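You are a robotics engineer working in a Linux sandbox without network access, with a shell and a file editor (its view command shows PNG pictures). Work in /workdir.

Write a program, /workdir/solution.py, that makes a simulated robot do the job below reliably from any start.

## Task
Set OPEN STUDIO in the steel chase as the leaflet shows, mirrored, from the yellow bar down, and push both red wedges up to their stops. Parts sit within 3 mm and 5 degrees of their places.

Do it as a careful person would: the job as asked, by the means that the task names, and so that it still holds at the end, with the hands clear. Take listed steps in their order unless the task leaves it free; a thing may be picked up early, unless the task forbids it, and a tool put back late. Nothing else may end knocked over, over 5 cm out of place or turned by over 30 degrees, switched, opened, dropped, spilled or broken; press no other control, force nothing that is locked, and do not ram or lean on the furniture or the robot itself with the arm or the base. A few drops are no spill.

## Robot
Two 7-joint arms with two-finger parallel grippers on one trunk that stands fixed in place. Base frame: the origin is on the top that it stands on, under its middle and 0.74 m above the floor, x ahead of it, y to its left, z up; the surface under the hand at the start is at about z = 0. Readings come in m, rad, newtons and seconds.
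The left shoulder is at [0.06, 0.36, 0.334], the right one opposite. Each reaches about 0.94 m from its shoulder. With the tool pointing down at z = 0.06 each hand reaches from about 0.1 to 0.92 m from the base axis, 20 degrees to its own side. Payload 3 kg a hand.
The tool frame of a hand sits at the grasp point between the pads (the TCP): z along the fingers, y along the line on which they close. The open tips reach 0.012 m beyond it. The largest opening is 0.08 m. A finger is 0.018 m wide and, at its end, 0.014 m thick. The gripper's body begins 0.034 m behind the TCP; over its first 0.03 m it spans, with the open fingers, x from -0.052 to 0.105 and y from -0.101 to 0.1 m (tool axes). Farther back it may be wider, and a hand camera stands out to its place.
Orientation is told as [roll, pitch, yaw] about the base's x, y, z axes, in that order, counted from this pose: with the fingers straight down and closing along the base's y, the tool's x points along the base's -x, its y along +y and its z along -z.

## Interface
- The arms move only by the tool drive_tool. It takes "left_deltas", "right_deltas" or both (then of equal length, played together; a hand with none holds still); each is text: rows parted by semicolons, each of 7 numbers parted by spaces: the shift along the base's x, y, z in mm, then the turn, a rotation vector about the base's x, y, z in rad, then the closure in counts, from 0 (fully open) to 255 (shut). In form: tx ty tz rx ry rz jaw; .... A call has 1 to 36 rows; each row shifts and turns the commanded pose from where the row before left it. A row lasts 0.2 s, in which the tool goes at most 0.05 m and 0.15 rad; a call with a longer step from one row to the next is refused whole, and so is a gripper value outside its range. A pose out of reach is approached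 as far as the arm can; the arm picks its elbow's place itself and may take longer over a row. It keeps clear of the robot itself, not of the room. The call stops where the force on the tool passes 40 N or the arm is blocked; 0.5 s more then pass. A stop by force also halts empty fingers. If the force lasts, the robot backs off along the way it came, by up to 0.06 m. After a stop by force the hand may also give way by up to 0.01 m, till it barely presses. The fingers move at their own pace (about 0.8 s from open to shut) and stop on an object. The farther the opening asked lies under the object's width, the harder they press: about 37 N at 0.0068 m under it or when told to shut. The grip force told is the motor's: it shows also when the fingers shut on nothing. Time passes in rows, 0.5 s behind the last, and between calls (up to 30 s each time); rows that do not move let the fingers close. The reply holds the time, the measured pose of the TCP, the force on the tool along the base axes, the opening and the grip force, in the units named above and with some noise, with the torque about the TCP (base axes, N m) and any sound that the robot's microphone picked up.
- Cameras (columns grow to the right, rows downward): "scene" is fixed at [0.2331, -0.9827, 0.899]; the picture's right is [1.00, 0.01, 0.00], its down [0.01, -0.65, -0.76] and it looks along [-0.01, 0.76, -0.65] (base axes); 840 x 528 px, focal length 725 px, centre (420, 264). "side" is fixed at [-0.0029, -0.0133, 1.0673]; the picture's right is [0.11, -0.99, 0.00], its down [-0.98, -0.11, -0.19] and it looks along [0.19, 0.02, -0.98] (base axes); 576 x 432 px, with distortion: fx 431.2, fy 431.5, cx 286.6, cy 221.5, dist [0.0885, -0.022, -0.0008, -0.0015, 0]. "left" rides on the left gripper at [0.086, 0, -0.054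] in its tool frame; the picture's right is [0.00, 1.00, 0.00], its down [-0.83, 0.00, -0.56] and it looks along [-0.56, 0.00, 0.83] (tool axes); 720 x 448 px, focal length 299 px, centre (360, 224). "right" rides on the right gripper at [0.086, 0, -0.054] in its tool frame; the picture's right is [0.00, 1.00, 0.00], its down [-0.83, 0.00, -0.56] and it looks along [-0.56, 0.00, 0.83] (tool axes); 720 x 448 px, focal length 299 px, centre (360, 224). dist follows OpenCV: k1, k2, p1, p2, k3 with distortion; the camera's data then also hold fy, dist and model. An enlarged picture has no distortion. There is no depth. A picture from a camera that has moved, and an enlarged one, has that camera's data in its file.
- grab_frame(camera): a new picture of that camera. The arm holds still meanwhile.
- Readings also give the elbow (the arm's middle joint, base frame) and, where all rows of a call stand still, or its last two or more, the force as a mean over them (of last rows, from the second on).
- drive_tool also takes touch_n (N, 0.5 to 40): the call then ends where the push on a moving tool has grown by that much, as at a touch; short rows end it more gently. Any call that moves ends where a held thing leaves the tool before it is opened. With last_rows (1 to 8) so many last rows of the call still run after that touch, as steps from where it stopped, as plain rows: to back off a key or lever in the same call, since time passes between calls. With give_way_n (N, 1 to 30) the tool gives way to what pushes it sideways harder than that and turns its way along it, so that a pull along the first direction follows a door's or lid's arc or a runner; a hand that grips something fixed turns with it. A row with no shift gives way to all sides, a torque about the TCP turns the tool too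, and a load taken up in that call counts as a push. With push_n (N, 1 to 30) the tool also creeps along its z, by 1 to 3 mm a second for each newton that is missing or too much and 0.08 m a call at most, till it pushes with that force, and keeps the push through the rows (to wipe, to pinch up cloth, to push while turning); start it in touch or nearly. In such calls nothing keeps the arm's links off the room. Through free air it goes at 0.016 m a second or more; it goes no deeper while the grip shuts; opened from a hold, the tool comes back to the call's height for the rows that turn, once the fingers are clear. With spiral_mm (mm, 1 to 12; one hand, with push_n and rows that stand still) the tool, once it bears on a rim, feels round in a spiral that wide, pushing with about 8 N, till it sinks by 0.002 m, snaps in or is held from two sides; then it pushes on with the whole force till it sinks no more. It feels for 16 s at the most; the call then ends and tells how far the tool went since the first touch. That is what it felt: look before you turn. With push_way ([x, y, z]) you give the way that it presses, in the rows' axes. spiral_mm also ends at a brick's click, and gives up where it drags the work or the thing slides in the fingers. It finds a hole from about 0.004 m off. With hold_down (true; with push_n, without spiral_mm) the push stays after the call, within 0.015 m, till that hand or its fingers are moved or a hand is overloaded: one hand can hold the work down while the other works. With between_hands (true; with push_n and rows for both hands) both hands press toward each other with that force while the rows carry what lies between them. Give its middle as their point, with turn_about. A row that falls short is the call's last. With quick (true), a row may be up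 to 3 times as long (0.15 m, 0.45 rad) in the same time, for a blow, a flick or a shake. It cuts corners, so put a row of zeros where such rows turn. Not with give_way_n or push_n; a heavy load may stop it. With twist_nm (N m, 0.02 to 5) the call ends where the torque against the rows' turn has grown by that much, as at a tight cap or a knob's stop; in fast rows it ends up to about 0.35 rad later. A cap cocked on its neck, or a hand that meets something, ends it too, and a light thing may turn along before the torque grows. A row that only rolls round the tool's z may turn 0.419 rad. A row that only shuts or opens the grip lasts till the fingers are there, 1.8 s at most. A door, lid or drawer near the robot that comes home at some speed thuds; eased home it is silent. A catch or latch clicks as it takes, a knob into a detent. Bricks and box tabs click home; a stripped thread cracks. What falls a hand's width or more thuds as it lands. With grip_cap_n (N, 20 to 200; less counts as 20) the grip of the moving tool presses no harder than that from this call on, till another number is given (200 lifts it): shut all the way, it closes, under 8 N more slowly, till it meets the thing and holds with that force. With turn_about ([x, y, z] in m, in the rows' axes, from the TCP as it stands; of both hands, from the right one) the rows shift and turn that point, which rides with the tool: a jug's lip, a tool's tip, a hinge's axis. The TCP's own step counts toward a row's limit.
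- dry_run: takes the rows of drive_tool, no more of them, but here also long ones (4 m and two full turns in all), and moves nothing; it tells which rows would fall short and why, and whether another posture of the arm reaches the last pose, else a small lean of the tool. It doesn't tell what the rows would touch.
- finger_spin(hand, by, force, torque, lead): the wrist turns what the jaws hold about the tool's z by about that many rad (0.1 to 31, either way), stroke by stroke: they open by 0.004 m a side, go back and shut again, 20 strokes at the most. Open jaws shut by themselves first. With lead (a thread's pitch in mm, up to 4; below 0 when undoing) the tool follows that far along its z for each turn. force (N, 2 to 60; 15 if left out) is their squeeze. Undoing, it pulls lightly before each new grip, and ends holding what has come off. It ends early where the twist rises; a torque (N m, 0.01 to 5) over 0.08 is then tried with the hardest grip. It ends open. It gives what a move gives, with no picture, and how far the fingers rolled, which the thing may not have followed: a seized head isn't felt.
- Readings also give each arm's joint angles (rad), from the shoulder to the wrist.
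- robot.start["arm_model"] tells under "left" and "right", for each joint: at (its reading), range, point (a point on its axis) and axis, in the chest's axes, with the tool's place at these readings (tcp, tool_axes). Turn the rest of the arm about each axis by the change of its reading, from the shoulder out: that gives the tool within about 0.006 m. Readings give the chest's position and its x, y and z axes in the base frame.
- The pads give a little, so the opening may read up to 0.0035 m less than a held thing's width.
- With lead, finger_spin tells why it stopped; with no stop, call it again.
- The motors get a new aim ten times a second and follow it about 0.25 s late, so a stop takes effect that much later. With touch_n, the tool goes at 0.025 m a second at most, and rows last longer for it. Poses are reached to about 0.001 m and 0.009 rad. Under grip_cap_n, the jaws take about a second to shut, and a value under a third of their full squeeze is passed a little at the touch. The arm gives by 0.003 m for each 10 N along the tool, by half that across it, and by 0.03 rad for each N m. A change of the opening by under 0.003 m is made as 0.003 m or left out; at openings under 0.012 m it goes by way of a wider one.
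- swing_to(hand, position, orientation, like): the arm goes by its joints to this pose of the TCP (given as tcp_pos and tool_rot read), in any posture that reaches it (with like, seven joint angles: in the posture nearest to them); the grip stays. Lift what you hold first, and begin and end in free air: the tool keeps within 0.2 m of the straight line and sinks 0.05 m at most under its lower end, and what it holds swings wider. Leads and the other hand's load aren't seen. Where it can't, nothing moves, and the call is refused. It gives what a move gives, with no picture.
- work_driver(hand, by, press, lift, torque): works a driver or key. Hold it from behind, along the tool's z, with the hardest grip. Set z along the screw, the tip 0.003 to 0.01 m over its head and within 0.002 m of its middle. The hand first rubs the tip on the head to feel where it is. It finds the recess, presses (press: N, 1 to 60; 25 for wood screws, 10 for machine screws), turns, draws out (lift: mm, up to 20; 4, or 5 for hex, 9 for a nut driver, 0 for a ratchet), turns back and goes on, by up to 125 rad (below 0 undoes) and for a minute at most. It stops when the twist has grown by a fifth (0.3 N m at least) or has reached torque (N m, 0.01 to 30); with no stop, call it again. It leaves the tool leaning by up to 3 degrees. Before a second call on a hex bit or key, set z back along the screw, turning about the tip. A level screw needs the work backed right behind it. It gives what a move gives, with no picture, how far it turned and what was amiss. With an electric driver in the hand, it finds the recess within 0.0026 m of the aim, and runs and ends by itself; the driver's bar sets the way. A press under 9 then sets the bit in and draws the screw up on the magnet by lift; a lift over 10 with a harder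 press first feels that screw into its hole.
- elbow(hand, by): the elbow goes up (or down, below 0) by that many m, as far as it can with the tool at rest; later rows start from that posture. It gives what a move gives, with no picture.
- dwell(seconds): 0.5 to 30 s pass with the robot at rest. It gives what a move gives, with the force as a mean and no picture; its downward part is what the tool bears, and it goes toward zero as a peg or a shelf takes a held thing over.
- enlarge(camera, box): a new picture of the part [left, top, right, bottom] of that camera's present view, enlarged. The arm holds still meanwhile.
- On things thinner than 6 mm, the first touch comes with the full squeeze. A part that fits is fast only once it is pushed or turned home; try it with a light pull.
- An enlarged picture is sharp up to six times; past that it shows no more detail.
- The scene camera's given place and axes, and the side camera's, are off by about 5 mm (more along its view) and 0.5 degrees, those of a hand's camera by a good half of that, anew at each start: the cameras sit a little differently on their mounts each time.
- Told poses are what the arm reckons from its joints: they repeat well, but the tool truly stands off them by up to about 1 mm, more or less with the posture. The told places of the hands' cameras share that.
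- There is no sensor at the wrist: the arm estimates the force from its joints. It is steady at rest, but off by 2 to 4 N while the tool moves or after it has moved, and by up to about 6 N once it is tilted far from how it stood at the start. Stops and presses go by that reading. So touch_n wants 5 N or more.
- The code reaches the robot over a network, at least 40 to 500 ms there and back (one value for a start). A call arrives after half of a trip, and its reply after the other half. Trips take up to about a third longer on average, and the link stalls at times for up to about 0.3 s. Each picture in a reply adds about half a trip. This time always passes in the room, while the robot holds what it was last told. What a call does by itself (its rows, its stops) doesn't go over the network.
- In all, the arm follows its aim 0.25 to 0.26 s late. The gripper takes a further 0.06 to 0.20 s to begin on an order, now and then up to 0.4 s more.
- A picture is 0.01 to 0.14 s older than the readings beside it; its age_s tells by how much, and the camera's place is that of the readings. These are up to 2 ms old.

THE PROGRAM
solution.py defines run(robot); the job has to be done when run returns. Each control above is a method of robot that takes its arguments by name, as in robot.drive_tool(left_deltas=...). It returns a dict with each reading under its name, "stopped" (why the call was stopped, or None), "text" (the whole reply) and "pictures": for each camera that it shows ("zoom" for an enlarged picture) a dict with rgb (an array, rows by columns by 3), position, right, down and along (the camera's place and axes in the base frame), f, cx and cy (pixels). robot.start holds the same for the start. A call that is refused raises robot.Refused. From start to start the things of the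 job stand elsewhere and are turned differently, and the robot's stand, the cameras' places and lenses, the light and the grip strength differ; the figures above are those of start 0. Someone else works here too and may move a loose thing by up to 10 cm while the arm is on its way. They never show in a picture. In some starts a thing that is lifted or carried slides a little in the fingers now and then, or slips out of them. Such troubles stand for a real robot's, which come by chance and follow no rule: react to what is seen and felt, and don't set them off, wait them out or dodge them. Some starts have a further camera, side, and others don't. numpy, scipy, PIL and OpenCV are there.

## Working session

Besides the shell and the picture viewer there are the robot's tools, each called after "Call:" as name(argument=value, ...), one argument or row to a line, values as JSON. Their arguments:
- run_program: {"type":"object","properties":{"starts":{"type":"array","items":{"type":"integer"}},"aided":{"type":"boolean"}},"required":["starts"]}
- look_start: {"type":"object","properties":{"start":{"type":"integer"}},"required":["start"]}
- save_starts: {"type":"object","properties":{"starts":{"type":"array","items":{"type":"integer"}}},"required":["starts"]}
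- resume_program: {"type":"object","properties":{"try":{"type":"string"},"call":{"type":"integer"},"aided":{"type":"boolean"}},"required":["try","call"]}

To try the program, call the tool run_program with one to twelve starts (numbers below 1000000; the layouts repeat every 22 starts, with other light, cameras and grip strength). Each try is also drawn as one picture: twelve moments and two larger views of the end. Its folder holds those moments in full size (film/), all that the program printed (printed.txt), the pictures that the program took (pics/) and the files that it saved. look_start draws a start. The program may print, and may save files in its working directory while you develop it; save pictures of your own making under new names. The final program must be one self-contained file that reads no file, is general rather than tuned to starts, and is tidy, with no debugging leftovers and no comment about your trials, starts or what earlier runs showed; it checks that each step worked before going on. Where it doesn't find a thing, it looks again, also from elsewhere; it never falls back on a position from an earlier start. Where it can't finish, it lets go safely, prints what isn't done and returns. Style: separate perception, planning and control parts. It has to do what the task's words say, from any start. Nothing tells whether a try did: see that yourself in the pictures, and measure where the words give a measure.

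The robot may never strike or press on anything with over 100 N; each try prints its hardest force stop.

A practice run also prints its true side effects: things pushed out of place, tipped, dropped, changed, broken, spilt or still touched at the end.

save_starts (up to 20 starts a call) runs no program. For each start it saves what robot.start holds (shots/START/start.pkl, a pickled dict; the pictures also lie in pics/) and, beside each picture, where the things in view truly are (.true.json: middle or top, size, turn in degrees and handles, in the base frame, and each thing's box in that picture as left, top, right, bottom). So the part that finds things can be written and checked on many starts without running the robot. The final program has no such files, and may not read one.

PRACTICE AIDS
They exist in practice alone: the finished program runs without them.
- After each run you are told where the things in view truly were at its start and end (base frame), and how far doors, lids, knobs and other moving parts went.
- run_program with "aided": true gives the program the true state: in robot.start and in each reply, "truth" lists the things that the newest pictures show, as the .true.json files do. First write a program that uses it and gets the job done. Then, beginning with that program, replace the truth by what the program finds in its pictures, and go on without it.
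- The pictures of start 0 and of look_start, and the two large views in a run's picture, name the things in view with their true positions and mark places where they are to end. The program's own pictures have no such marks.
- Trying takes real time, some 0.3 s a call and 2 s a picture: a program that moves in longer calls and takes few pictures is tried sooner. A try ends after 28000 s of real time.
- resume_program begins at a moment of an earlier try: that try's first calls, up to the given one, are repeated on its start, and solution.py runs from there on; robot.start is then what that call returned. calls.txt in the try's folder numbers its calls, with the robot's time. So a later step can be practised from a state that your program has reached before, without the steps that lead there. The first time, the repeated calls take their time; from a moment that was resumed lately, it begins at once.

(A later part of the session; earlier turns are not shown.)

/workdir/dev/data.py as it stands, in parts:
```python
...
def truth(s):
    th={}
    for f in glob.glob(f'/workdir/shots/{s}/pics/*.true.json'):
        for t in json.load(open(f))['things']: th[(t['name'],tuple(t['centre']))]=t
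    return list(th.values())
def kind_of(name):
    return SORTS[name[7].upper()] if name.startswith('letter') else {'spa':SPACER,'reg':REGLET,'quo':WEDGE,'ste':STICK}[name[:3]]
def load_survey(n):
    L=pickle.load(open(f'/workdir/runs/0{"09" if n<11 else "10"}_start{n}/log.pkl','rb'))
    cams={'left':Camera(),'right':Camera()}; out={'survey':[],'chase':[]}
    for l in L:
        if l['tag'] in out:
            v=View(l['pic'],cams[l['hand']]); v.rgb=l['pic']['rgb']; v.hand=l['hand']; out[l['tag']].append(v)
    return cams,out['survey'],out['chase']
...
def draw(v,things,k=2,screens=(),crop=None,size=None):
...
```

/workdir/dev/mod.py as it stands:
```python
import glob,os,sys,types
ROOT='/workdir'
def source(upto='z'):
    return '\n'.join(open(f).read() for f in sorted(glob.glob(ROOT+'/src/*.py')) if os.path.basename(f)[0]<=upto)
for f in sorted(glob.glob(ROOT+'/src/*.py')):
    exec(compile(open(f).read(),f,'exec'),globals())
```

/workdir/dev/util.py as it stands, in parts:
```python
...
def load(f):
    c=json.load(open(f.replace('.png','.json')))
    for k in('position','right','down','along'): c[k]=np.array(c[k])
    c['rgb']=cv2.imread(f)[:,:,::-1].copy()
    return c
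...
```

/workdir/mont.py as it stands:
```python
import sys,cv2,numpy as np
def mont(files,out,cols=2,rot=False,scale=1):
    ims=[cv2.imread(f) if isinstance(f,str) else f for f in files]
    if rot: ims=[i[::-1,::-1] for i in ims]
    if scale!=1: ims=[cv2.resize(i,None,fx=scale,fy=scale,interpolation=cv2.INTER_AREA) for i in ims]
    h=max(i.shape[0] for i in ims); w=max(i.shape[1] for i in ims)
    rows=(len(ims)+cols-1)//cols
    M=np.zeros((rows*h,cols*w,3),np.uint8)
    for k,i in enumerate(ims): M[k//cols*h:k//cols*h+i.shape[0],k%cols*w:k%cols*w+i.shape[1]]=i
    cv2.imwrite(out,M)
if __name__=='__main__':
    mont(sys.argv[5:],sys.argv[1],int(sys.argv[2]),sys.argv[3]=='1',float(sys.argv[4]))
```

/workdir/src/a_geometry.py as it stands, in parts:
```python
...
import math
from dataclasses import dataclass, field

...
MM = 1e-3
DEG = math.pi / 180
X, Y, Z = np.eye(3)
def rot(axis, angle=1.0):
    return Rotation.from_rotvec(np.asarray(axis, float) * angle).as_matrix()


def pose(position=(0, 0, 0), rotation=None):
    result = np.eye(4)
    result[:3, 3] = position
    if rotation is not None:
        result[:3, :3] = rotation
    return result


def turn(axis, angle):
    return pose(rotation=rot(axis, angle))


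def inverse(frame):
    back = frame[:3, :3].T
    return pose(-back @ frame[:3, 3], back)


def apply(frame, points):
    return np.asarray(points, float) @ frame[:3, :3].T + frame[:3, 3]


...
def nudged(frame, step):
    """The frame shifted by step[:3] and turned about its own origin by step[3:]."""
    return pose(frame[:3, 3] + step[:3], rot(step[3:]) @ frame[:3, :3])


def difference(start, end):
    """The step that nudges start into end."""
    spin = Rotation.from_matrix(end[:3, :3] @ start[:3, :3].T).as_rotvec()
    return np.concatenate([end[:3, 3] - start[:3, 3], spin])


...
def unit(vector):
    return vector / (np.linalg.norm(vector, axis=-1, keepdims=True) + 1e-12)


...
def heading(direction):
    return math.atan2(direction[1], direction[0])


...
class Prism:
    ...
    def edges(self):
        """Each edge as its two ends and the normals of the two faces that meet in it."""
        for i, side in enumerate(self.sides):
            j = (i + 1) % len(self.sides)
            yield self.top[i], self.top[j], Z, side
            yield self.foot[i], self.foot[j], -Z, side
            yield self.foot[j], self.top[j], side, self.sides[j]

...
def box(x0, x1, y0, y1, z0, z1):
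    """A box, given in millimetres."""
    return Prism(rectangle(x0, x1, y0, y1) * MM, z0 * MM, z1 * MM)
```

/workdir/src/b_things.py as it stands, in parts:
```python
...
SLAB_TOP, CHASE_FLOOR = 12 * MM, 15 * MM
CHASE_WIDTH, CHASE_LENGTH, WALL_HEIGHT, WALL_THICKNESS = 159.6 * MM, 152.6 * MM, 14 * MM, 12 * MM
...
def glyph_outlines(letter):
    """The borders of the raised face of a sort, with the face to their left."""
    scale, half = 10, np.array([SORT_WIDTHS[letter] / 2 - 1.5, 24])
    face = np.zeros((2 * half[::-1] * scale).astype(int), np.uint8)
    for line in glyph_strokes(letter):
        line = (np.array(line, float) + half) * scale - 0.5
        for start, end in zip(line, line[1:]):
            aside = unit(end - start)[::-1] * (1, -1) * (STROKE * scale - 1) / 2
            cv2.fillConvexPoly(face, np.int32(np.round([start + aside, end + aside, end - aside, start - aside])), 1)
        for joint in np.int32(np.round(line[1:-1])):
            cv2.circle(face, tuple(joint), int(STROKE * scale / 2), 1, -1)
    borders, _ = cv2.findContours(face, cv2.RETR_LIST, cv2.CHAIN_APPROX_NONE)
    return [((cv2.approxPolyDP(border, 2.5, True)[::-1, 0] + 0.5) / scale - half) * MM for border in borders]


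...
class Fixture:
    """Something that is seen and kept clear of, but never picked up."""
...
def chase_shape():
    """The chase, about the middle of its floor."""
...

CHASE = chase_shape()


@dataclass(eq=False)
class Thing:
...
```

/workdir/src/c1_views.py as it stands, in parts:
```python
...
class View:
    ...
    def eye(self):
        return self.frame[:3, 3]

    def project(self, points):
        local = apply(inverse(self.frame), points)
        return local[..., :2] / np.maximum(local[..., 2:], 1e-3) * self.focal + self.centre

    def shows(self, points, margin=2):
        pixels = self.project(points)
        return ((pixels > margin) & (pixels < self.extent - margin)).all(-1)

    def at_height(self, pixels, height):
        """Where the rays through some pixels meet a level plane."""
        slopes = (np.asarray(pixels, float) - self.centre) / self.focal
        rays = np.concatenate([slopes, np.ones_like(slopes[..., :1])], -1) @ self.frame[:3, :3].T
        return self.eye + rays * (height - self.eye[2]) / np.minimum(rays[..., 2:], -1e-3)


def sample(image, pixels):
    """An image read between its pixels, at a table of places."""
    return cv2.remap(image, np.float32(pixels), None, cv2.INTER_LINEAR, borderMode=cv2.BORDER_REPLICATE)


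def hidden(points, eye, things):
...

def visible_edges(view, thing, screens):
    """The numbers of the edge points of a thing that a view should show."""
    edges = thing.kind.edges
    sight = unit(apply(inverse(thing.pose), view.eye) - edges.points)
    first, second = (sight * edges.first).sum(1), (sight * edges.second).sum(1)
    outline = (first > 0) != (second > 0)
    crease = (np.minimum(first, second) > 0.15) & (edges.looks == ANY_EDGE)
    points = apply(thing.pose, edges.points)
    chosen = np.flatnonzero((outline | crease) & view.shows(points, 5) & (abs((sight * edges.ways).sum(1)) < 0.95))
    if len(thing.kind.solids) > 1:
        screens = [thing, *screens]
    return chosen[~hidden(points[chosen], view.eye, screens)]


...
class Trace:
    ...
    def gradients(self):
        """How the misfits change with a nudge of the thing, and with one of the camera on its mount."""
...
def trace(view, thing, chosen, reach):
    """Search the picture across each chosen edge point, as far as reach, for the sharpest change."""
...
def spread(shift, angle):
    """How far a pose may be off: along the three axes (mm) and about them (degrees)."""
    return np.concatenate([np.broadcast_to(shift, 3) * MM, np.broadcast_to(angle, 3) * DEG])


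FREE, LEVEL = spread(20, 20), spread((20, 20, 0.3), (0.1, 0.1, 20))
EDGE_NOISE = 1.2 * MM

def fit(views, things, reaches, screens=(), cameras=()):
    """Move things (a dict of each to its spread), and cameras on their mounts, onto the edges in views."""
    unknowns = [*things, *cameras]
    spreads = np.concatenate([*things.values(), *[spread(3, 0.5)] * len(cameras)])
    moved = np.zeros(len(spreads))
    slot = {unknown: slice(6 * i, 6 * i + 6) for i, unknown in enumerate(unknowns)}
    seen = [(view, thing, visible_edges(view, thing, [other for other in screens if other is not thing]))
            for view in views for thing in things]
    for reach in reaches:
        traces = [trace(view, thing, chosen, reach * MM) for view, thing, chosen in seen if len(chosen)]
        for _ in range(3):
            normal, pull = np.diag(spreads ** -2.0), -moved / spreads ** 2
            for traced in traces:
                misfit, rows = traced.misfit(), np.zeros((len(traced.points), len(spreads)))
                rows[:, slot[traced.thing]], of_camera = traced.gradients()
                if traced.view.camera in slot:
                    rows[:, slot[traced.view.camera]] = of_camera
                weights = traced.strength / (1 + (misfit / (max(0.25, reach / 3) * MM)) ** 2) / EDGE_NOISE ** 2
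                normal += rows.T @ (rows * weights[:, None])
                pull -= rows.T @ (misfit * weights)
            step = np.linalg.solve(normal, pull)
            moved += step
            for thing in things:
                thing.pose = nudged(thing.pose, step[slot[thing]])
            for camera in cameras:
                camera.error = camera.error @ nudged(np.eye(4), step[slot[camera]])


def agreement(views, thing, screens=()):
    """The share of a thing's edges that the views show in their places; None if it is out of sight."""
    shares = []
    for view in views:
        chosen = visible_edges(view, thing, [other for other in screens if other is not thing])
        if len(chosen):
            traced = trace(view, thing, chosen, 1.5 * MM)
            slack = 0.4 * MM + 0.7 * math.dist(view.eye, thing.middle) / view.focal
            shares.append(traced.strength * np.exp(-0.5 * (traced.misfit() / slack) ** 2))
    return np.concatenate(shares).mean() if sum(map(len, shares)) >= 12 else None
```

View /workdir/pics/a.png

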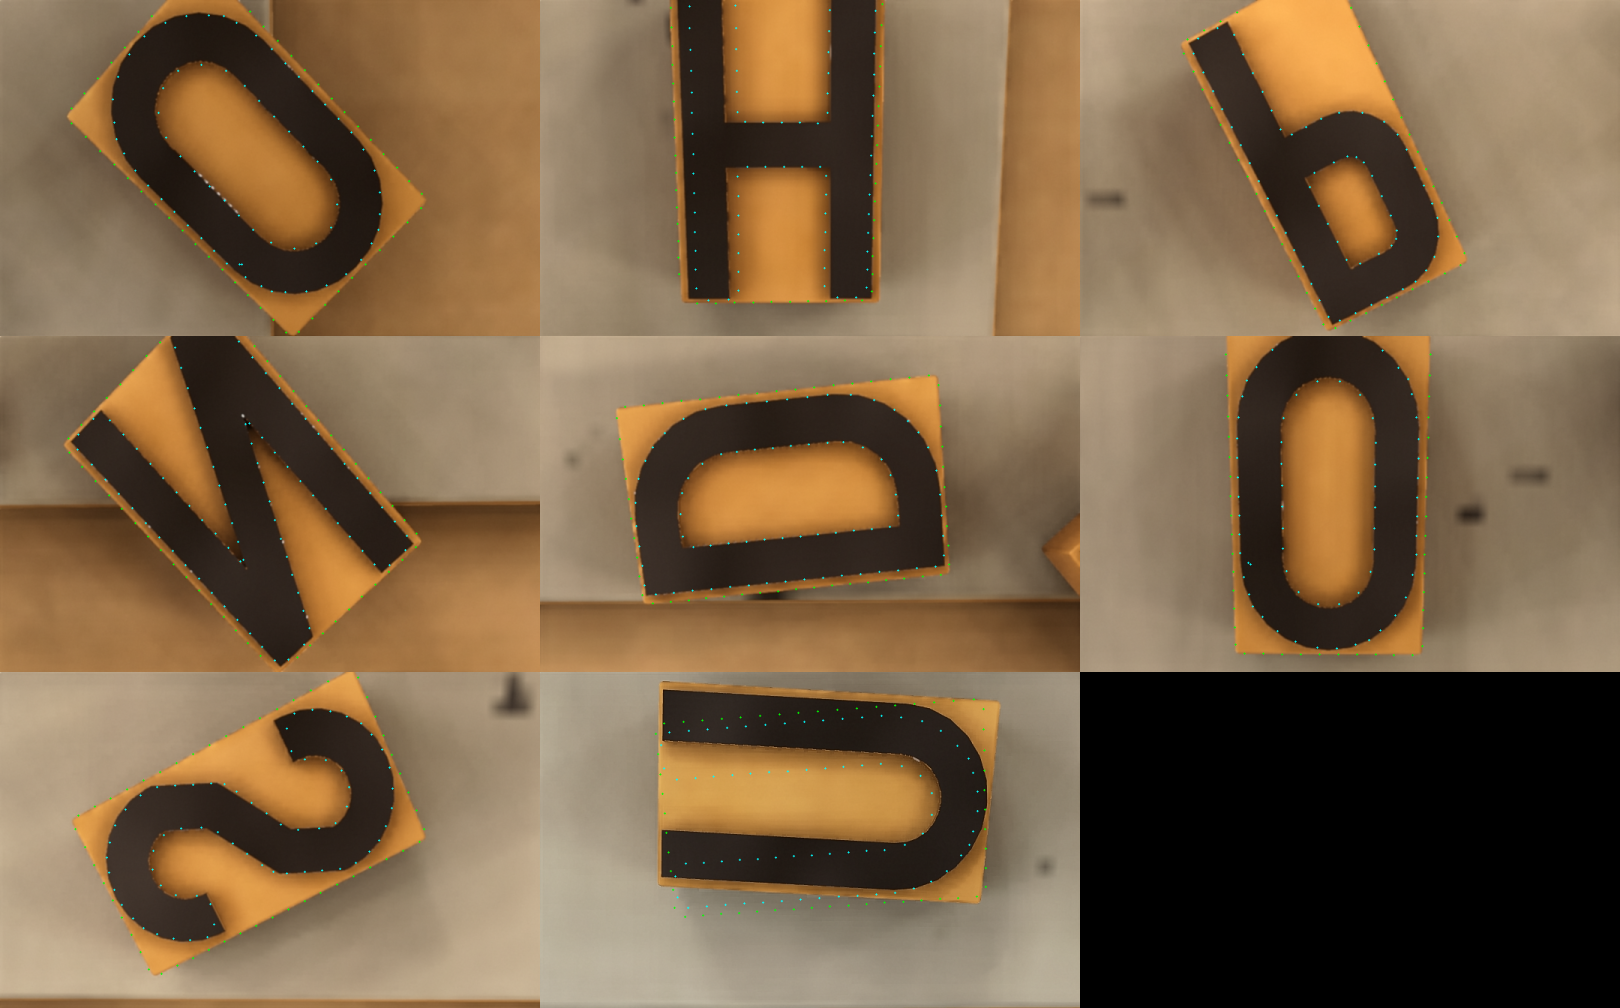

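```bash
cd /workdir; python3 - <<'E'
s=open('src/b_things.py').read()
s=s.replace("""    return [((cv2.approxPolyDP(border, 2.5, True)[::-1, 0] + 0.5) / scale - half) * MM for border in borders]""","""    return [((cv2.approxPolyDP(border, 2.5, True)[::-1, 0] + 0.5) / scale - half) * MM
            for border in borders if cv2.contourArea(border) > scale ** 2]""")
s=s.replace("""CHASE = chase_shape()
""","""CHASE = chase_shape()
SLAB_BOX = box(-360, 360, -140, 140, -12, 0)
SLAB = Fixture("slab", [SLAB_BOX], SLAB_BOX.edges())
""")
open('src/b_things.py','w').write(s)
E
cat > src/c2_fixtures.py <<'E'
def tints(shades):
    """Lightness, warmth (red over blue) and greenness of colours given as logarithms."""
    return shades @ np.float32([[1 / 3, 1, -0.5], [1 / 3, 0, 1], [1 / 3, -1, -0.5]])


def patches(mask, least):
    """The pixels (column, row) of each connected patch of a mask that has some size."""
    count, labels, stats, _ = cv2.connectedComponentsWithStats(np.uint8(mask))
    return [np.argwhere(labels == label)[:, ::-1] for label in range(1, count) if stats[label, cv2.CC_STAT_AREA] >= least]


def long_axis(points):
    """The middle, direction and length of a flat cloud of points."""
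    middle = points.mean(0)
    variances, axes = np.linalg.eigh(np.cov((points - middle)[:, :2].T))
    return middle, heading(axes[:, 1]), math.sqrt(12 * variances[1])


def find_chase(views):
    """The chase, found by its yellow label; None if no view shows it."""
    candidates = []
    for view in views:
        greenness = tints(view.shades)[..., 2]
        for patch in patches(greenness > np.median(greenness) + 0.25, 80):
            middle, direction, length = long_axis(view.at_height(patch, CHASE_FLOOR + WALL_HEIGHT))
            if 45 * MM < length < 75 * MM:
                for half_turn in (0, math.pi):
                    label = pose([*middle[:2], CHASE_FLOOR], rot(Z, direction + half_turn))
                    chase = Thing(CHASE, label @ pose(-Y * (CHASE_LENGTH + WALL_THICKNESS) / 2))
                    fit([view], {chase: LEVEL}, (5, 4, 3, 2, 1.5, 1))
                    candidates.append((agreement([view], chase) or 0, chase))
    share, chase = max(candidates, key=lambda candidate: candidate[0], default=(0, None))
    return chase if share > 0.4 else None
E
cat > /tmp/t2.py <<'E'
import sys; sys.path.insert(0,'/workdir/dev')
from data import *
R={}
for n in range(22):
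    cams,S,C=load_survey(n); t0=time.time()
    ch=find_chase(S+C); p0=ch.middle.copy()
    for cam in cams.values():
        V=[v for v in S+C if v.camera is cam and v.shows(ch.middle,-50)]
        fit(V,{ch:spread((.3,.3,.01),(.01,.01,.2))},(5,4,3),cameras=[cam])
    V=[v for v in S+C if v.shows(ch.middle,-50)]
    fit(V,{ch:LEVEL},(4,3,2,1.5,1,.7),cameras=list(cams.values()))
    slab=Thing(SLAB,pose([0.32,ch.middle[1],SLAB_TOP],rot(Z,-np.pi/2)))
    fit(S,{slab:LEVEL},(10,6,3,2,1))
    print(n,ch.middle*1000,'%.2f'%(heading(ch.pose[:,0])/DEG),'ag',np.array([agreement([v],ch) for v in C]),'slab',slab.middle[:2]*1000,'%.2f %.2f'%(heading(slab.pose[:,0])/DEG,agreement(S,slab)),*[difference(np.eye(4),c.error)/([MM]*3+[DEG]*3) for c in cams.values()],'%.1f'%(time.time()-t0))
    R[n]=dict(chase=ch.pose,slab=slab.pose,err={k:c.error for k,c in cams.items()})
    if n==5: mont([draw(v,[ch,slab],1) for v in (S[0],S[5],C[0],C[3])],'/workdir/pics/a.png',2)
pickle.dump(R,open('/workdir/dev/cal.pkl','wb'))
E
python3 /tmp/t2.py
```

```text
0 [295.78  59.83  14.91] -89.84 ag [0.69 0.69 0.84 0.82] slab [320.74  59.29] -89.92 0.81 [-2.91  0.26 -8.1   0.58 -0.05 -0.47] [ 0.34 -0.15  3.61  0.03 -0.14 -0.18] 0.3
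1 [293.12 160.19  14.95] -90.08 ag [0.67 0.82 0.65 0.81] slab [318.04 160.35] -90.04 0.77 [-2.57 -0.45 -2.09  0.06  0.26  0.19] [-0.57  1.17 -1.48 -0.22 -0.26  0.31] 0.3
2 [295.52 158.58  14.93] -90.35 ag [0.85 0.9  0.88 0.82] slab [320.82 158.32] -90.24 0.72 [ 0.36 -1.51 -2.61 -0.49 -0.31  0.62] [ 3.66 -1.82 -2.7  -0.41 -0.53  0.39] 0.3
3 [ 296.1  -140.74   14.72] -90.22 ag [0.5  0.85 0.87 0.79] slab [ 321.29 -139.86] -90.15 0.83 [-0.5  -2.17 -1.18  0.02  0.02  0.38] [-0.78  0.92  3.83 -0.02 -0.15  0.14] 0.3
4 [296.28 -40.42  14.86] -90.08 ag [0.79 0.77 0.83 0.87] slab [321.19 -40.77] -90.03 0.86 [-0.75  0.28 -0.35  0.18  0.11 -0.08] [ 2.38  0.8  -3.26 -0.27 -0.15 -0.05] 0.3
5 [294.73  10.31  14.91] -89.87 ag [0.34 0.61 0.86 0.85] slab [319.76  10.21] -89.95 0.56 [ -1.58 -10.95  -4.37  -1.78   0.26  -0.69] [-0.77  2.98  5.24  0.17 -0.14 -0.06] 0.3
6 [294.85  58.96  14.84] -89.96 ag [0.77 0.79 0.78 0.8 ] slab [319.54  58.55] -89.94 0.78 [ 0.14 -0.91 -8.13  0.27  0.49  0.25] [ 1.54 -0.33 -0.73  0.16  0.17  0.12] 0.3
7 [294.36  59.52  15.03] -89.94 ag [0.72 0.82 0.83 0.79] slab [319.17  60.01] -89.92 0.79 [-1.5   1.98  1.63  0.23  0.2   0.07] [ 0.67 -3.11 -8.75 -0.4  -0.24 -0.27] 0.3
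8 [294.02 160.41  14.73] -89.93 ag [0.74 0.71 0.87 0.85] slab [319.1  160.53] -89.97 0.81 [-1.45 -0.05  4.96 -0.36  0.38 -0.25] [ 0.13  0.29 -1.38  0.04 -0.07  0.24] 0.3
9 [293.72  60.4   14.61] -89.99 ag [0.81 0.83 0.66 0.89] slab [318.8   60.99] -89.99 0.77 [ 0.81 -0.02 -8.02  0.08  0.19 -0.26] [ 4.28  0.45 -1.21  0.01 -0.    0.05] 0.3
10 [293.08 -40.01  14.46] -90.02 ag [0.78 0.84 0.48 0.86] slab [318.13 -40.38] -89.95 0.82 [-2.04 -1.07 -4.08  0.15  0.05  0.16] [-1.28  1.48 -0.33  0.34  0.1  -0.4 ] 0.3
11 [294.09 160.    15.24] -89.92 ag [0.82 0.89 0.85 0.86] slab [319.05 160.31] -89.97 0.83 [-1.47 -1.35 -8.96  0.21  0.31 -0.14] [-1.96  1.73  4.86  0.42 -0.14 -0.07] 0.3
12 [295.65 159.92  14.79] -89.99 ag [0.69 0.91 0.9  0.88] slab [320.66 160.46] -90.01 0.82 [-3.11 -2.16 -2.08 -0.16 -0.09  0.13] [ 0.67  0.76 -1.47 -0.25 -0.34 -0.03] 0.3
13 [295.31  60.41  14.62] -90.09 ag [0.61 0.78 0.85 0.82] slab [320.43  61.39] -90.01 0.69 [ 2.59  0.47 -1.27  0.11  0.21  0.28] [-6.24  2.76  8.47 -0.1   0.98  0.33] 0.3
14 [295.37 -40.64  15.34] -90.08 ag [0.6  0.9  0.91 0.85] slab [320.47 -40.9 ] -90.10 0.83 [-3.79  1.75 -2.65  0.45  0.42  0.04] [ 0.1   0.44  3.65  0.47 -0.12 -0.04] 0.3
15 [294.36   9.43  14.45] -89.96 ag [0.53 0.86 0.83 0.86] slab [319.34   9.74] -90.00 0.80 [-3.11  1.25 -0.7   0.25  0.48  0.23] [ 3.04  0.32 -5.71 -0.05 -0.15 -0.19] 0.3
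16 [295.18 161.23  14.67] -90.11 ag [0.8  0.81 0.88 0.85] slab [320.12 161.62] -90.08 0.85 [ 3.2   1.72 -1.73 -0.03  0.09  0.02] [-1.    2.55 -2.14 -0.27 -0.1  -0.15] 0.3
17 [295.28  58.9   14.94] -90.10 ag [0.77 0.78 0.84 0.8 ] slab [320.19  58.57] -90.07 0.76 [-3.86 -0.4  -0.74  0.03  0.2   0.07] [ 0.94 -1.16  4.15 -0.19 -0.2  -0.07] 0.3
18 [292.96 160.16  15.33] -90.06 ag [0.87 0.87 0.49 0.89] slab [317.96 160.47] -90.00 0.85 [ 0.54 -0.7   2.93  0.3   0.08 -0.04] [ 1.21 -0.36  0.25  0.45 -0.22 -0.26] 0.3
19 [293.64 -39.84  14.88] -89.94 ag [0.84 0.85 0.86 0.85] slab [318.88 -39.66] -89.91 0.75 [ 3.24 -0.49 -3.01 -0.02  0.27  0.11] [ 1.81  2.44  0.09 -0.08 -0.03 -0.58] 0.3
20 [296.3  159.85  14.9 ] -90.09 ag [0.84 0.82 0.84 0.81] slab [321.28 160.62] -90.07 0.82 [ 0.58 -1.42  0.56 -0.01 -0.17 -0.09] [ 0.99 -1.02  0.06 -0.16 -0.29  0.11] 0.3
21 [294.51 160.8   15.01] -89.98 ag [0.84 0.83 0.81 0.82] slab [319.89 161.34] -89.98 0.82 [-2.72 -0.68  3.04 -0.34  0.13  0.16] [-1.6   0.05 -1.94 -0.17 -0.27 -0.2 ] 0.3
```

View /workdir/pics/a.png

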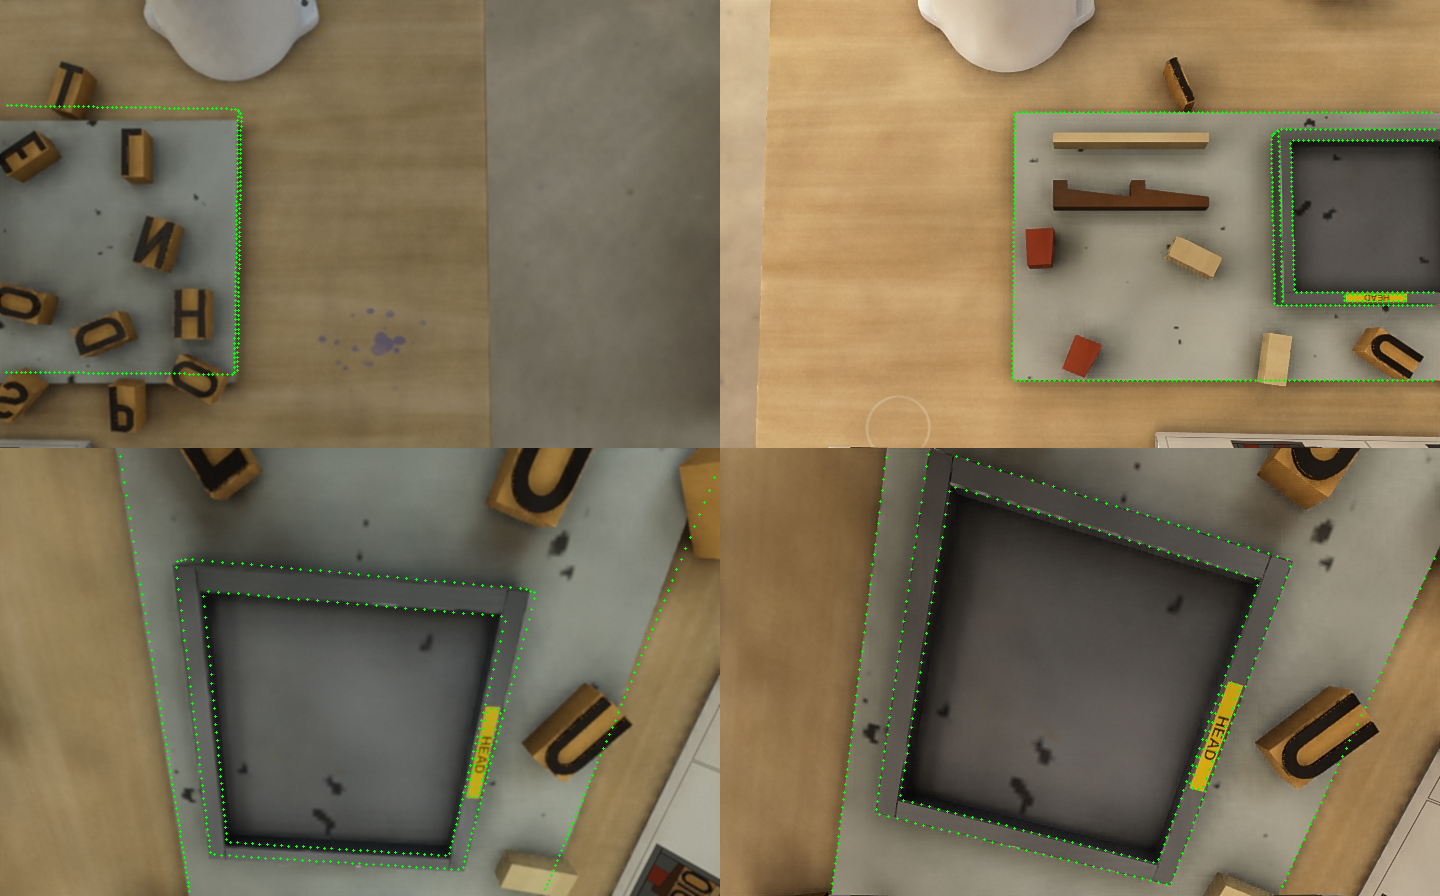

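```bash
cd /workdir; python3 - <<'E'
s=open('src/c1_views.py').read()
i=s.index('def fit(views'); j=s.index('def agreement')
s=s[:i]+'''class Adjustment:
    """Robust least squares over the poses of things (a dict of each to its spread) and of cameras."""

    def __init__(self, things, cameras=()):
        self.things, self.cameras = things, cameras
        self.spreads = np.concatenate([*things.values(), *[MOUNT] * len(cameras)])
        self.moved = np.zeros(len(self.spreads))
        self.slots = {unknown: slice(6 * i, 6 * i + 6) for i, unknown in enumerate([*things, *cameras])}

    def improve(self, traces, tolerance):
        normal, pull = np.diag(self.spreads ** -2.0), -self.moved / self.spreads ** 2
        for traced in traces:
            misfit, rows = traced.misfit(), np.zeros((len(traced.points), len(self.spreads)))
            rows[:, self.slots[traced.thing]], of_camera = traced.gradients()
            if traced.view.camera in self.slots:
                rows[:, self.slots[traced.view.camera]] = of_camera
            weights = traced.strength / (1 + (misfit / tolerance) ** 2) / EDGE_NOISE ** 2
            normal += rows.T @ (rows * weights[:, None])
            pull -= rows.T @ (misfit * weights)
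        step = np.linalg.solve(normal, pull)
        self.moved += step
        for thing in self.things:
            thing.pose = nudged(thing.pose, step[self.slots[thing]])
        for camera in self.cameras:
            camera.error = camera.error @ nudged(np.eye(4), step[self.slots[camera]])


def fit(views, things, reaches, screens=(), cameras=()):
    """Move things onto their edges in the views, searching as far as each reach (mm) in turn."""
    adjustment = Adjustment(things, cameras)
    seen = [(view, thing, visible_edges(view, thing, screens)) for view in views for thing in things]
    for reach in reaches:
        traces = [trace(view, thing, chosen, reach * MM) for view, thing, chosen in seen if len(chosen)]
        for _ in range(3):
            adjustment.improve(traces, max(0.25, reach / 3) * MM)


'''+s[j:]
s=s.replace("visible_edges(view, thing, [other for other in screens if other is not thing])","visible_edges(view, thing, screens)")
s=s.replace("""    if len(thing.kind.solids) > 1:
        screens = [thing, *screens]
""","""    screens = [other for other in screens if other is not thing] + [thing] * (len(thing.kind.solids) > 1)
""")
s=s.replace("def visible_edges(view, thing, screens):","def visible_edges(view, thing, screens=()):")
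s=s.replace("FREE, LEVEL = spread(20, 20), spread((20, 20, 0.3), (0.1, 0.1, 20))","FREE, LEVEL, MOUNT = spread(20, 20), spread((20, 20, 0.2), (0.05, 0.05, 20)), spread((3, 3, 6), 0.5)")
open('src/c1_views.py','w').write(s)
s=open('src/c2_fixtures.py').read()
s=s[:s.index('def find_chase')]+'''def spot_chase(view):
    """The chase as one view shows it, found by its yellow label; None if it isn't there."""
    greenness, candidates = tints(view.shades)[..., 2], []
    for patch in patches(greenness > np.median(greenness) + 0.25, 80):
        middle, direction, length = long_axis(view.at_height(patch, CHASE_FLOOR + WALL_HEIGHT))
        for half_turn in (0, math.pi) if 45 * MM < length < 200 * MM else ():
            label = pose([*middle[:2], CHASE_FLOOR], rot(Z, direction + half_turn))
            chase = Thing(CHASE, label @ pose(-Y * (CHASE_LENGTH + WALL_THICKNESS) / 2))
            fit([view], {chase: spread(10, (0.5, 0.5, 5))}, (5, 4, 4, 3, 2, 1.5, 1, 0.7))
            if view.shows(chase.middle, 30):
                candidates.append((agreement([view], chase) or 0, chase))
    share, chase = max(candidates, key=lambda candidate: candidate[0], default=(0, None))
    return chase if share > 0.55 else None


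def find_chase(views):
    """The chase, from all the views that show it; the cameras' errors are found along with it."""
    sightings = [(view, twin) for view in views if (twin := spot_chase(view))]
    if not sightings:
        return None
    last = sightings[-1][1]
    chase = Thing(CHASE, pose([*last.middle[:2], CHASE_FLOOR], rot(Z, heading(last.pose[:, 0]))))
    traces = [replace(trace(view, twin, visible_edges(view, twin), MM), thing=chase) for view, twin in sightings]
    adjustment = Adjustment({chase: LEVEL}, list({view.camera: None for view, _ in sightings}))
    for tolerance in (10, 5, 2, 1, 0.5):
        adjustment.improve(traces, tolerance * MM)
    return chase


class Plan:
    """A level grid over a part of the table, onto which views are laid."""

    def __init__(self, low, high, pitch):
        self.xs, self.ys = (np.arange(start, end, pitch) for start, end in zip(low, high))
        self.pitch = pitch

    def points(self, height):
        return np.dstack([*np.meshgrid(self.xs, self.ys), np.full((len(self.ys), len(self.xs)), height)])

    def mean(self, views, layers, height):
        """The mean over the views of one image layer for each, at a height; zero where none sees."""
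        points = self.points(height)
        shown = [view.shows(points) for view in views]
        total = sum(sample(layer, view.project(points)) * mask for view, layer, mask in zip(views, layers, shown))
        return total / np.maximum(1, sum(shown))

    def place(self, index):
        row, column = np.unravel_index(index, (len(self.ys), len(self.xs)))
        return np.stack([self.xs[column], self.ys[row]], -1)


BENCH_LOW, BENCH_HIGH = (0.05, -0.68), (0.60, 0.68)


def find_slab(views, chase):
    """The grey slab under the chase, which is far less warm in colour than the table."""
    plan, warmths = Plan(BENCH_LOW, BENCH_HIGH, 4 * MM), [tints(view.shades)[..., 1] for view in views]
    greyness = plan.mean(views, [np.float32(warmth < np.percentile(warmth, 3) + 0.3) - 0.5 for warmth in warmths], SLAB_TOP)
    window = np.int32(np.ptp(SLAB_BOX.outline, axis=0)[::-1] / plan.pitch)
    middle = plan.place(cv2.blur(greyness, tuple(window), borderType=cv2.BORDER_CONSTANT).argmax())
    slab = Thing(SLAB, pose([*middle, SLAB_TOP], rot(Z, -math.pi / 2)))
    fit(views, {slab: LEVEL}, (12, 8, 5, 3))
    fit(views, {slab: LEVEL, chase: LEVEL}, (3, 2, 1.5, 1, 0.7), cameras=list({view.camera: None for view in views}))
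    return slab
'''
open('src/c2_fixtures.py','w').write(s)
s=open('src/a_geometry.py').read().replace('dataclass, field','dataclass, field, replace'); open('src/a_geometry.py','w').write(s)
E
cat > /tmp/t2.py <<'E'
import sys; sys.path.insert(0,'/workdir/dev')
from data import *
R={}
for n in range(22):
    cams,S,C=load_survey(n); t0=time.time()
    ns=sum(spot_chase(v) is not None for v in S+C)
    ch=find_chase(S+C); e0=[difference(np.eye(4),c.error) for c in cams.values()]
    slab=find_slab(S+C,ch)
    print(n,ns,ch.middle*1000,'%.2f'%(heading(ch.pose[:,0])/DEG),'ag %.2f'%min([agreement([v],ch) for v in C]),'slab',(slab.middle-ch.middle)[:2]*1000,'%.2f %.2f'%(heading(slab.pose[:,0])/DEG,agreement(S,slab)),*[difference(np.eye(4),c.error)/([MM]*3+[DEG]*3) for c in cams.values()],'%.1f'%(time.time()-t0))
    R[n]=dict(chase=ch.pose,slab=slab.pose,err={k:c.error for k,c in cams.items()})
pickle.dump(R,open('/workdir/dev/cal.pkl','wb'))
E
python3 /tmp/t2.py
```

```text
0 10 [295.92  59.81  14.9 ] -89.91 ag 0.63 slab [24.87 -0.08] -90.02 0.87 [-1.45 -0.73 -7.62  0.42 -0.29 -0.44] [-0.36  0.43  4.13  0.15 -0.04 -0.09] 0.7
1 10 [293.36 160.24  15.14] -90.02 ag 0.66 slab [24.64  0.04] -89.94 0.83 [-1.08  0.78 -1.51  0.25  0.07  0.06] [-0.72  0.24 -0.92 -0.38 -0.19  0.26] 0.6
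2 10 [295.53 158.56  15.01] -90.14 ag 0.82 slab [25.16 -0.24] -90.15 0.77 [ 0.45 -1.11 -2.55 -0.4  -0.31  0.44] [ 3.41 -2.28 -2.41 -0.51 -0.43  0.22] 0.7
3 9 [ 296.21 -140.85   15.35] -90.08 ag 0.51 slab [25.15  0.71] -90.07 0.86 [-0.47 -0.83 -1.59  0.28  0.    0.25] [-0.84  1.73  3.48  0.05 -0.12  0.05] 0.6
4 9 [296.39 -40.46  15.01] -90.08 ag 0.76 slab [24.83 -0.15] -90.04 0.89 [ 0.39 -0.08 -0.09  0.14 -0.06 -0.18] [ 2.1   1.04 -3.25 -0.24 -0.11 -0.05] 0.6
5 9 [294.59  10.4   14.96] -90.02 ag 0.60 slab [24.92 -0.14] -90.02 0.84 [ 0.5  -2.87 -2.83  0.09 -0.17  0.1 ] [-1.07  3.38  5.27  0.26 -0.1   0.02] 0.6
6 10 [294.89  58.7   15.43] -89.97 ag 0.66 slab [24.79  0.17] -90.03 0.84 [ 0.89 -1.46 -8.24  0.15  0.3   0.27] [ 0.77  0.74 -0.62  0.33  0.28  0.25] 0.7
7 10 [294.36  59.41  15.34] -89.98 ag 0.74 slab [24.85  0.45] -89.99 0.85 [-1.    1.44  1.82  0.13  0.06  0.07] [-0.1  -1.95 -8.51 -0.22 -0.1  -0.17] 0.6
8 9 [294.03 160.42  14.94] -89.95 ag 0.63 slab [25.08  0.01] -89.98 0.85 [-0.5   0.13  4.64 -0.35  0.23 -0.25] [-0.18  0.28 -1.33  0.06 -0.03  0.28] 0.6
9 10 [293.75  60.42  14.72] -90.07 ag 0.65 slab [25.18  0.64] -90.04 0.83 [ 1.05 -0.32 -7.93  0.    0.12 -0.16] [ 3.27  0.33 -0.87  0.    0.2   0.08] 0.6
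10 9 [293.69 -39.82  15.16] -90.03 ag 0.54 slab [25.03 -0.35] -89.98 0.84 [-0.5  -1.23 -4.64  0.04 -0.14  0.12] [-0.49  1.64 -1.11  0.29  0.06 -0.41] 0.6
11 10 [294.12 159.89  15.19] -89.90 ag 0.84 slab [24.98  0.16] -89.91 0.86 [-0.8  -1.53 -8.99  0.19  0.19 -0.22] [-2.68  0.75  5.3   0.26  0.03 -0.12] 0.6
12 10 [295.72 160.42  14.85] -89.98 ag 0.72 slab [24.98  0.38] -90.01 0.83 [-3.26 -1.18 -1.96 -0.05 -0.05  0.14] [-0.26  1.51 -0.82 -0.16 -0.13 -0.03] 0.6
13 9 [295.43  60.91  14.79] -90.03 ag 0.72 slab [24.98  0.41] -90.02 0.81 [ 2.34  1.8  -0.61  0.26  0.26  0.25] [-0.79  2.43  7.98 -0.14 -0.14 -0.18] 0.6
14 9 [295.34 -40.93  15.42] -90.04 ag 0.69 slab [25.06 -0.02] -90.06 0.85 [-3.28  1.37 -2.66  0.45  0.31 -0.07] [ 0.03  0.59  4.01  0.49 -0.11 -0.07] 0.6
15 9 [294.38   9.34  15.48] -89.99 ag 0.53 slab [24.89  0.05] -90.03 0.82 [-2.84  1.56 -1.4   0.27  0.4   0.2 ] [ 2.89  1.44 -6.55  0.1  -0.13 -0.13] 0.6
16 9 [295.19 161.12  14.71] -90.08 ag 0.75 slab [25.01  0.13] -90.04 0.86 [ 3.74  2.01 -1.73  0.   -0.01 -0.05] [-1.03  2.41 -2.25 -0.3  -0.09 -0.18] 0.6
17 10 [295.3   58.79  15.49] -90.07 ag 0.78 slab [24.88 -0.29] -90.08 0.79 [-3.27  0.24 -0.83  0.1   0.06  0.05] [ 0.32 -0.26  4.1  -0.08 -0.08 -0.08] 0.6
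18 10 [293.02 160.17  14.98] -90.05 ag 0.47 slab [24.91 -0.08] -89.98 0.87 [ 0.79 -0.73  3.37  0.31  0.03 -0.09] [ 1.11 -0.94  1.13  0.41 -0.18 -0.21] 0.7
19 9 [293.62 -39.85  15.02] -89.91 ag 0.84 slab [25.11  0.23] -89.90 0.77 [ 3.36 -0.02 -3.02  0.08  0.26  0.03] [ 1.74  2.67  0.25 -0.03  0.   -0.56] 0.6
20 10 [296.26 159.83  15.1 ] -90.06 ag 0.81 slab [25.02  0.74] -90.03 0.84 [ 0.58 -1.22  0.17  0.01 -0.17 -0.14] [ 0.81 -1.24  0.36 -0.22 -0.22  0.02] 0.7
21 9 [294.55 160.78  15.17] -89.97 ag 0.75 slab [25.32  0.17] -89.98 0.87 [-1.9  -0.64  3.01 -0.35 -0.01  0.07] [-1.76  0.04 -1.45 -0.12 -0.23 -0.12] 0.6
```

```bash
cd /workdir; cat >> dev/data.py <<'E'
def calibrated(n):
    cams,S,C=load_survey(n); R=pickle.load(open('/workdir/dev/cal.pkl','rb'))[n]
    for k in cams: cams[k].error=R['err'][k]
    return cams,S,C,Thing(CHASE,R['chase']),Thing(SLAB,R['slab'])
E
cat > /tmp/t3.py <<'E'
import sys; sys.path.insert(0,'/workdir/dev')
from data import *
for n,h in ((0,'left'),(11,'left'),(7,'right'),(13,'right')):
    out=[]
    for k in (0.99,0.995,1,1.005,1.01):
        cams,S,C,ch,slab=calibrated(n); V=[v for v in S+C if v.hand==h]
        for v in V: v.focal*=k
        fit(V,{ch:LEVEL,slab:LEVEL},(5,4,3,2,1.5,1,.7),cameras=[cams[h]])
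        r=np.concatenate([trace(v,t,c,MM).misfit() for v in V for t in (ch,slab) if len(c:=visible_edges(v,t))])
        out.append('%.3f (%.1f)'%(np.mean(np.minimum(abs(r),.001))*1000,cams[h].error[2,3]*1000))
    print(n,h,out)
# truth fits and colours
X_={};POSES={}
for n in range(22):
    cams,S,C,ch,slab=calibrated(n); things=[]
    for t in truth(n):
        if t['tilt']: continue
        th=Thing(kind_of(t['name']),pose(t['centre'],rot(Z,t['yaw']*DEG))); fit(S,{th:LEVEL},(2,1.5,1)); things.append(th)
    others=[t['centre'] for t in truth(n)]
    for v in S+C:
        T=tints(v.shades)
        g=apply(slab.pose,np.c_[np.random.uniform(-.35,.35,3000),np.random.uniform(-.13,.13,3000),np.zeros(3000)])
        g=g[v.shows(g)&~hidden(g,v.eye,[ch]+things)]
        if len(g)<100: continue
        gs=sample(T,v.project(g)[None])[0]; grey=np.median(gs,0)
        X_.setdefault('grey',[]).append(np.r_[grey,n,v.hand=='left'][None])
        def add(name,P):
            P=P[v.shows(P)]
            if len(P): X_.setdefault(name,[]).append(np.c_[sample(T,v.project(P)[None])[0]-grey,np.full(len(P),n),np.full(len(P),v.hand=='left')])
        add('slab',g[:300])
        P=np.c_[np.random.uniform(.09,.5,1500),np.random.uniform(-.55,.6,1500),np.zeros(1500)]
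        P=P[~hidden(P,v.eye,[ch,slab]+things)&(np.linalg.norm(P[:,None]-np.array(others),axis=2).min(1)>.035)&(np.hypot(P[:,0]-.04,abs(P[:,1])-.36)>.14)]; add('table',P)
        add('chase',apply(ch.pose,np.c_[np.random.uniform(-.07,.07,(60,2)),np.zeros(60)]))
        for th in things:
            k=th.kind; e=unit(apply(inverse(th.pose),v.eye)-k.skin); c=(e*k.skin_normals).sum(1)
            up=k.skin_normals[:,2]>.5
            add(k.colour+'_top',apply(th.pose,k.skin[(c>.3)&up&~k.skin_inked][::3]*[.85,.85,1]))
            add(k.colour+'_side',apply(th.pose,k.skin[(c>.35)&~up&~k.skin_inked][::3]))
            add('ink',apply(th.pose,k.skin[(c>.3)&up&k.skin_inked][::3]))
X_={k:np.vstack(v) for k,v in X_.items()}; pickle.dump(X_,open('/tmp/X.pkl','wb'))
for k,v in X_.items(): print('%-13s'%k,len(v),*[np.percentile(v[:,i],[5,25,50,75,95]) for i in range(3)])
G=X_['grey']; print([ (G[(G[:,3]==n)&(G[:,4]==1),0]).round(2) for n in (0,5,18)])
im=np.full((600,1500,3),255,np.uint8)
col=dict(table=(0,160,0),slab=(150,150,150),chase=(200,0,200),ink=(0,0,0),boxwood_top=(0,140,255),boxwood_side=(0,90,180),pale_top=(255,200,0),pale_side=(255,60,0),red_top=(0,0,255),red_side=(80,80,255),brown_top=(30,60,110),brown_side=(90,120,140))
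for k,c in col.items():
    v=X_[k][np.random.permutation(len(X_[k]))[:2500]]
    for l,a,b in v[:,:3]:
        cv2.circle(im,(int(100+a*400),int(150-l*220)),1,c,-1); cv2.circle(im,(int(850+a*400),int(200-b*1000)),1,c,-1)
cv2.imwrite('/workdir/pics/a.png',im)
E
python3 /tmp/t3.py
```

```text
0 left ['0.504 (-4.5)', '0.470 (-6.1)', '0.454 (-7.6)', '0.458 (-9.1)', '0.482 (-10.9)']
11 left ['0.444 (-5.3)', '0.409 (-7.1)', '0.385 (-9.0)', '0.396 (-10.7)', '0.434 (-12.6)']
7 right ['0.505 (-5.6)', '0.462 (-7.2)', '0.435 (-8.7)', '0.431 (-10.2)', '0.452 (-11.8)']
13 right ['0.461 (10.9)', '0.423 (9.6)', '0.411 (8.2)', '0.433 (6.8)', '0.458 (5.3)']
grey          264 [4.75 4.89 4.98 5.07 5.16] [0.05 0.13 0.16 0.19 0.23] [0.01 0.02 0.03 0.03 0.05]
slab          79200 [-0.51 -0.14  0.    0.07  0.15] [-0.03 -0.01  0.    0.02  0.11] [-0.01 -0.    0.    0.    0.01]
table         64563 [-0.4  -0.17 -0.07  0.01  0.11] [0.23 0.35 0.39 0.43 0.48] [0.01 0.03 0.03 0.04 0.05]
chase         12694 [-0.82 -0.59 -0.49 -0.39 -0.24] [-0.12 -0.09 -0.07 -0.05 -0.03] [-0.05 -0.04 -0.04 -0.03 -0.03]
boxwood_top   19622 [-1.49 -0.85 -0.36 -0.24 -0.12] [0.2  0.63 0.73 0.78 0.84] [-0.05  0.05  0.09  0.12  0.13]
boxwood_side  16883 [-1.19 -0.86 -0.68 -0.52 -0.29] [0.38 0.62 0.77 0.85 0.96] [0.01 0.05 0.08 0.1  0.13]
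ink           18720 [-1.62 -1.45 -1.23 -0.92 -0.53] [0.06 0.18 0.34 0.54 0.71] [-0.06 -0.04 -0.02  0.02  0.07]
pale_top      10917 [-0.08  0.03  0.09  0.14  0.22] [0.28 0.31 0.33 0.35 0.38] [0.04 0.05 0.05 0.06 0.06]
pale_side     6477 [-0.93 -0.74 -0.59 -0.36 -0.08] [0.27 0.39 0.47 0.53 0.61] [0.03 0.05 0.06 0.07 0.08]
brown_top     6831 [-0.98 -0.9  -0.84 -0.77 -0.68] [0.41 0.63 0.71 0.78 0.87] [-0.04 -0.02 -0.01  0.01  0.03]
brown_side    1050 [-1.69 -1.5  -1.32 -1.14 -0.89] [0.18 0.43 0.6  0.73 0.89] [-0.08 -0.03 -0.01  0.    0.03]
red_top       3725 [-0.88 -0.79 -0.74 -0.68 -0.61] [1.04 1.13 1.19 1.25 1.34] [-0.23 -0.2  -0.19 -0.18 -0.15]
red_side      1315 [-1.33 -1.17 -1.04 -0.89 -0.64] [0.28 0.5  0.85 1.05 1.2 ] [-0.23 -0.21 -0.18 -0.13 -0.08]
[array([4.74, 4.82, 4.83, 4.85, 4.83, 4.76], dtype=float32), array([4.71, 4.75, 4.84, 4.94, 4.87, 4.79], dtype=float32), array([5.11, 5.1 , 5.12, 5.13, 5.06, 5.07], dtype=float32)]
```

View /workdir/pics/a.png

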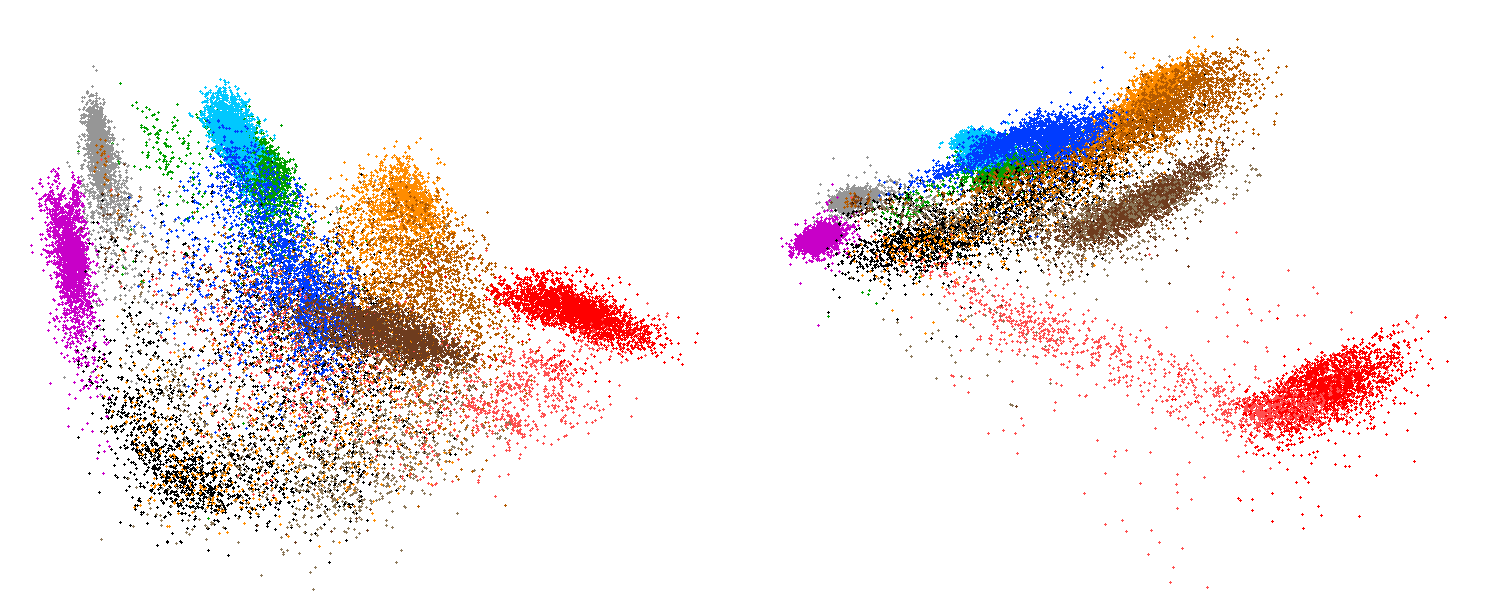

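```bash
cd /workdir; cat > /tmp/t4.py <<'E'
import sys; sys.path.insert(0,'/workdir/dev')
from data import *
out=[]
for n,k in ((0,3),(5,1),(9,1),(14,3),(18,1),(21,2),(7,3),(10,3)):
    cams,S,C,ch,slab=calibrated(n); v=S[k]
    T=tints(v.shades); b=cv2.GaussianBlur(T[...,2]-0.06*T[...,1],(0,0),1.2)
    m=cv2.resize(ndimage.median_filter(b[::6,::6],11),b.shape[::-1])
    d=np.clip(128+(b-m)*4000,0,255).astype(np.uint8)
    out+=[v.rgb[...,::-1],cv2.cvtColor(d,cv2.COLOR_GRAY2BGR)]
mont(out,'/workdir/pics/a.png',4,scale=0.55)
E
python3 /tmp/t4.py
```

```text
(no output)
```

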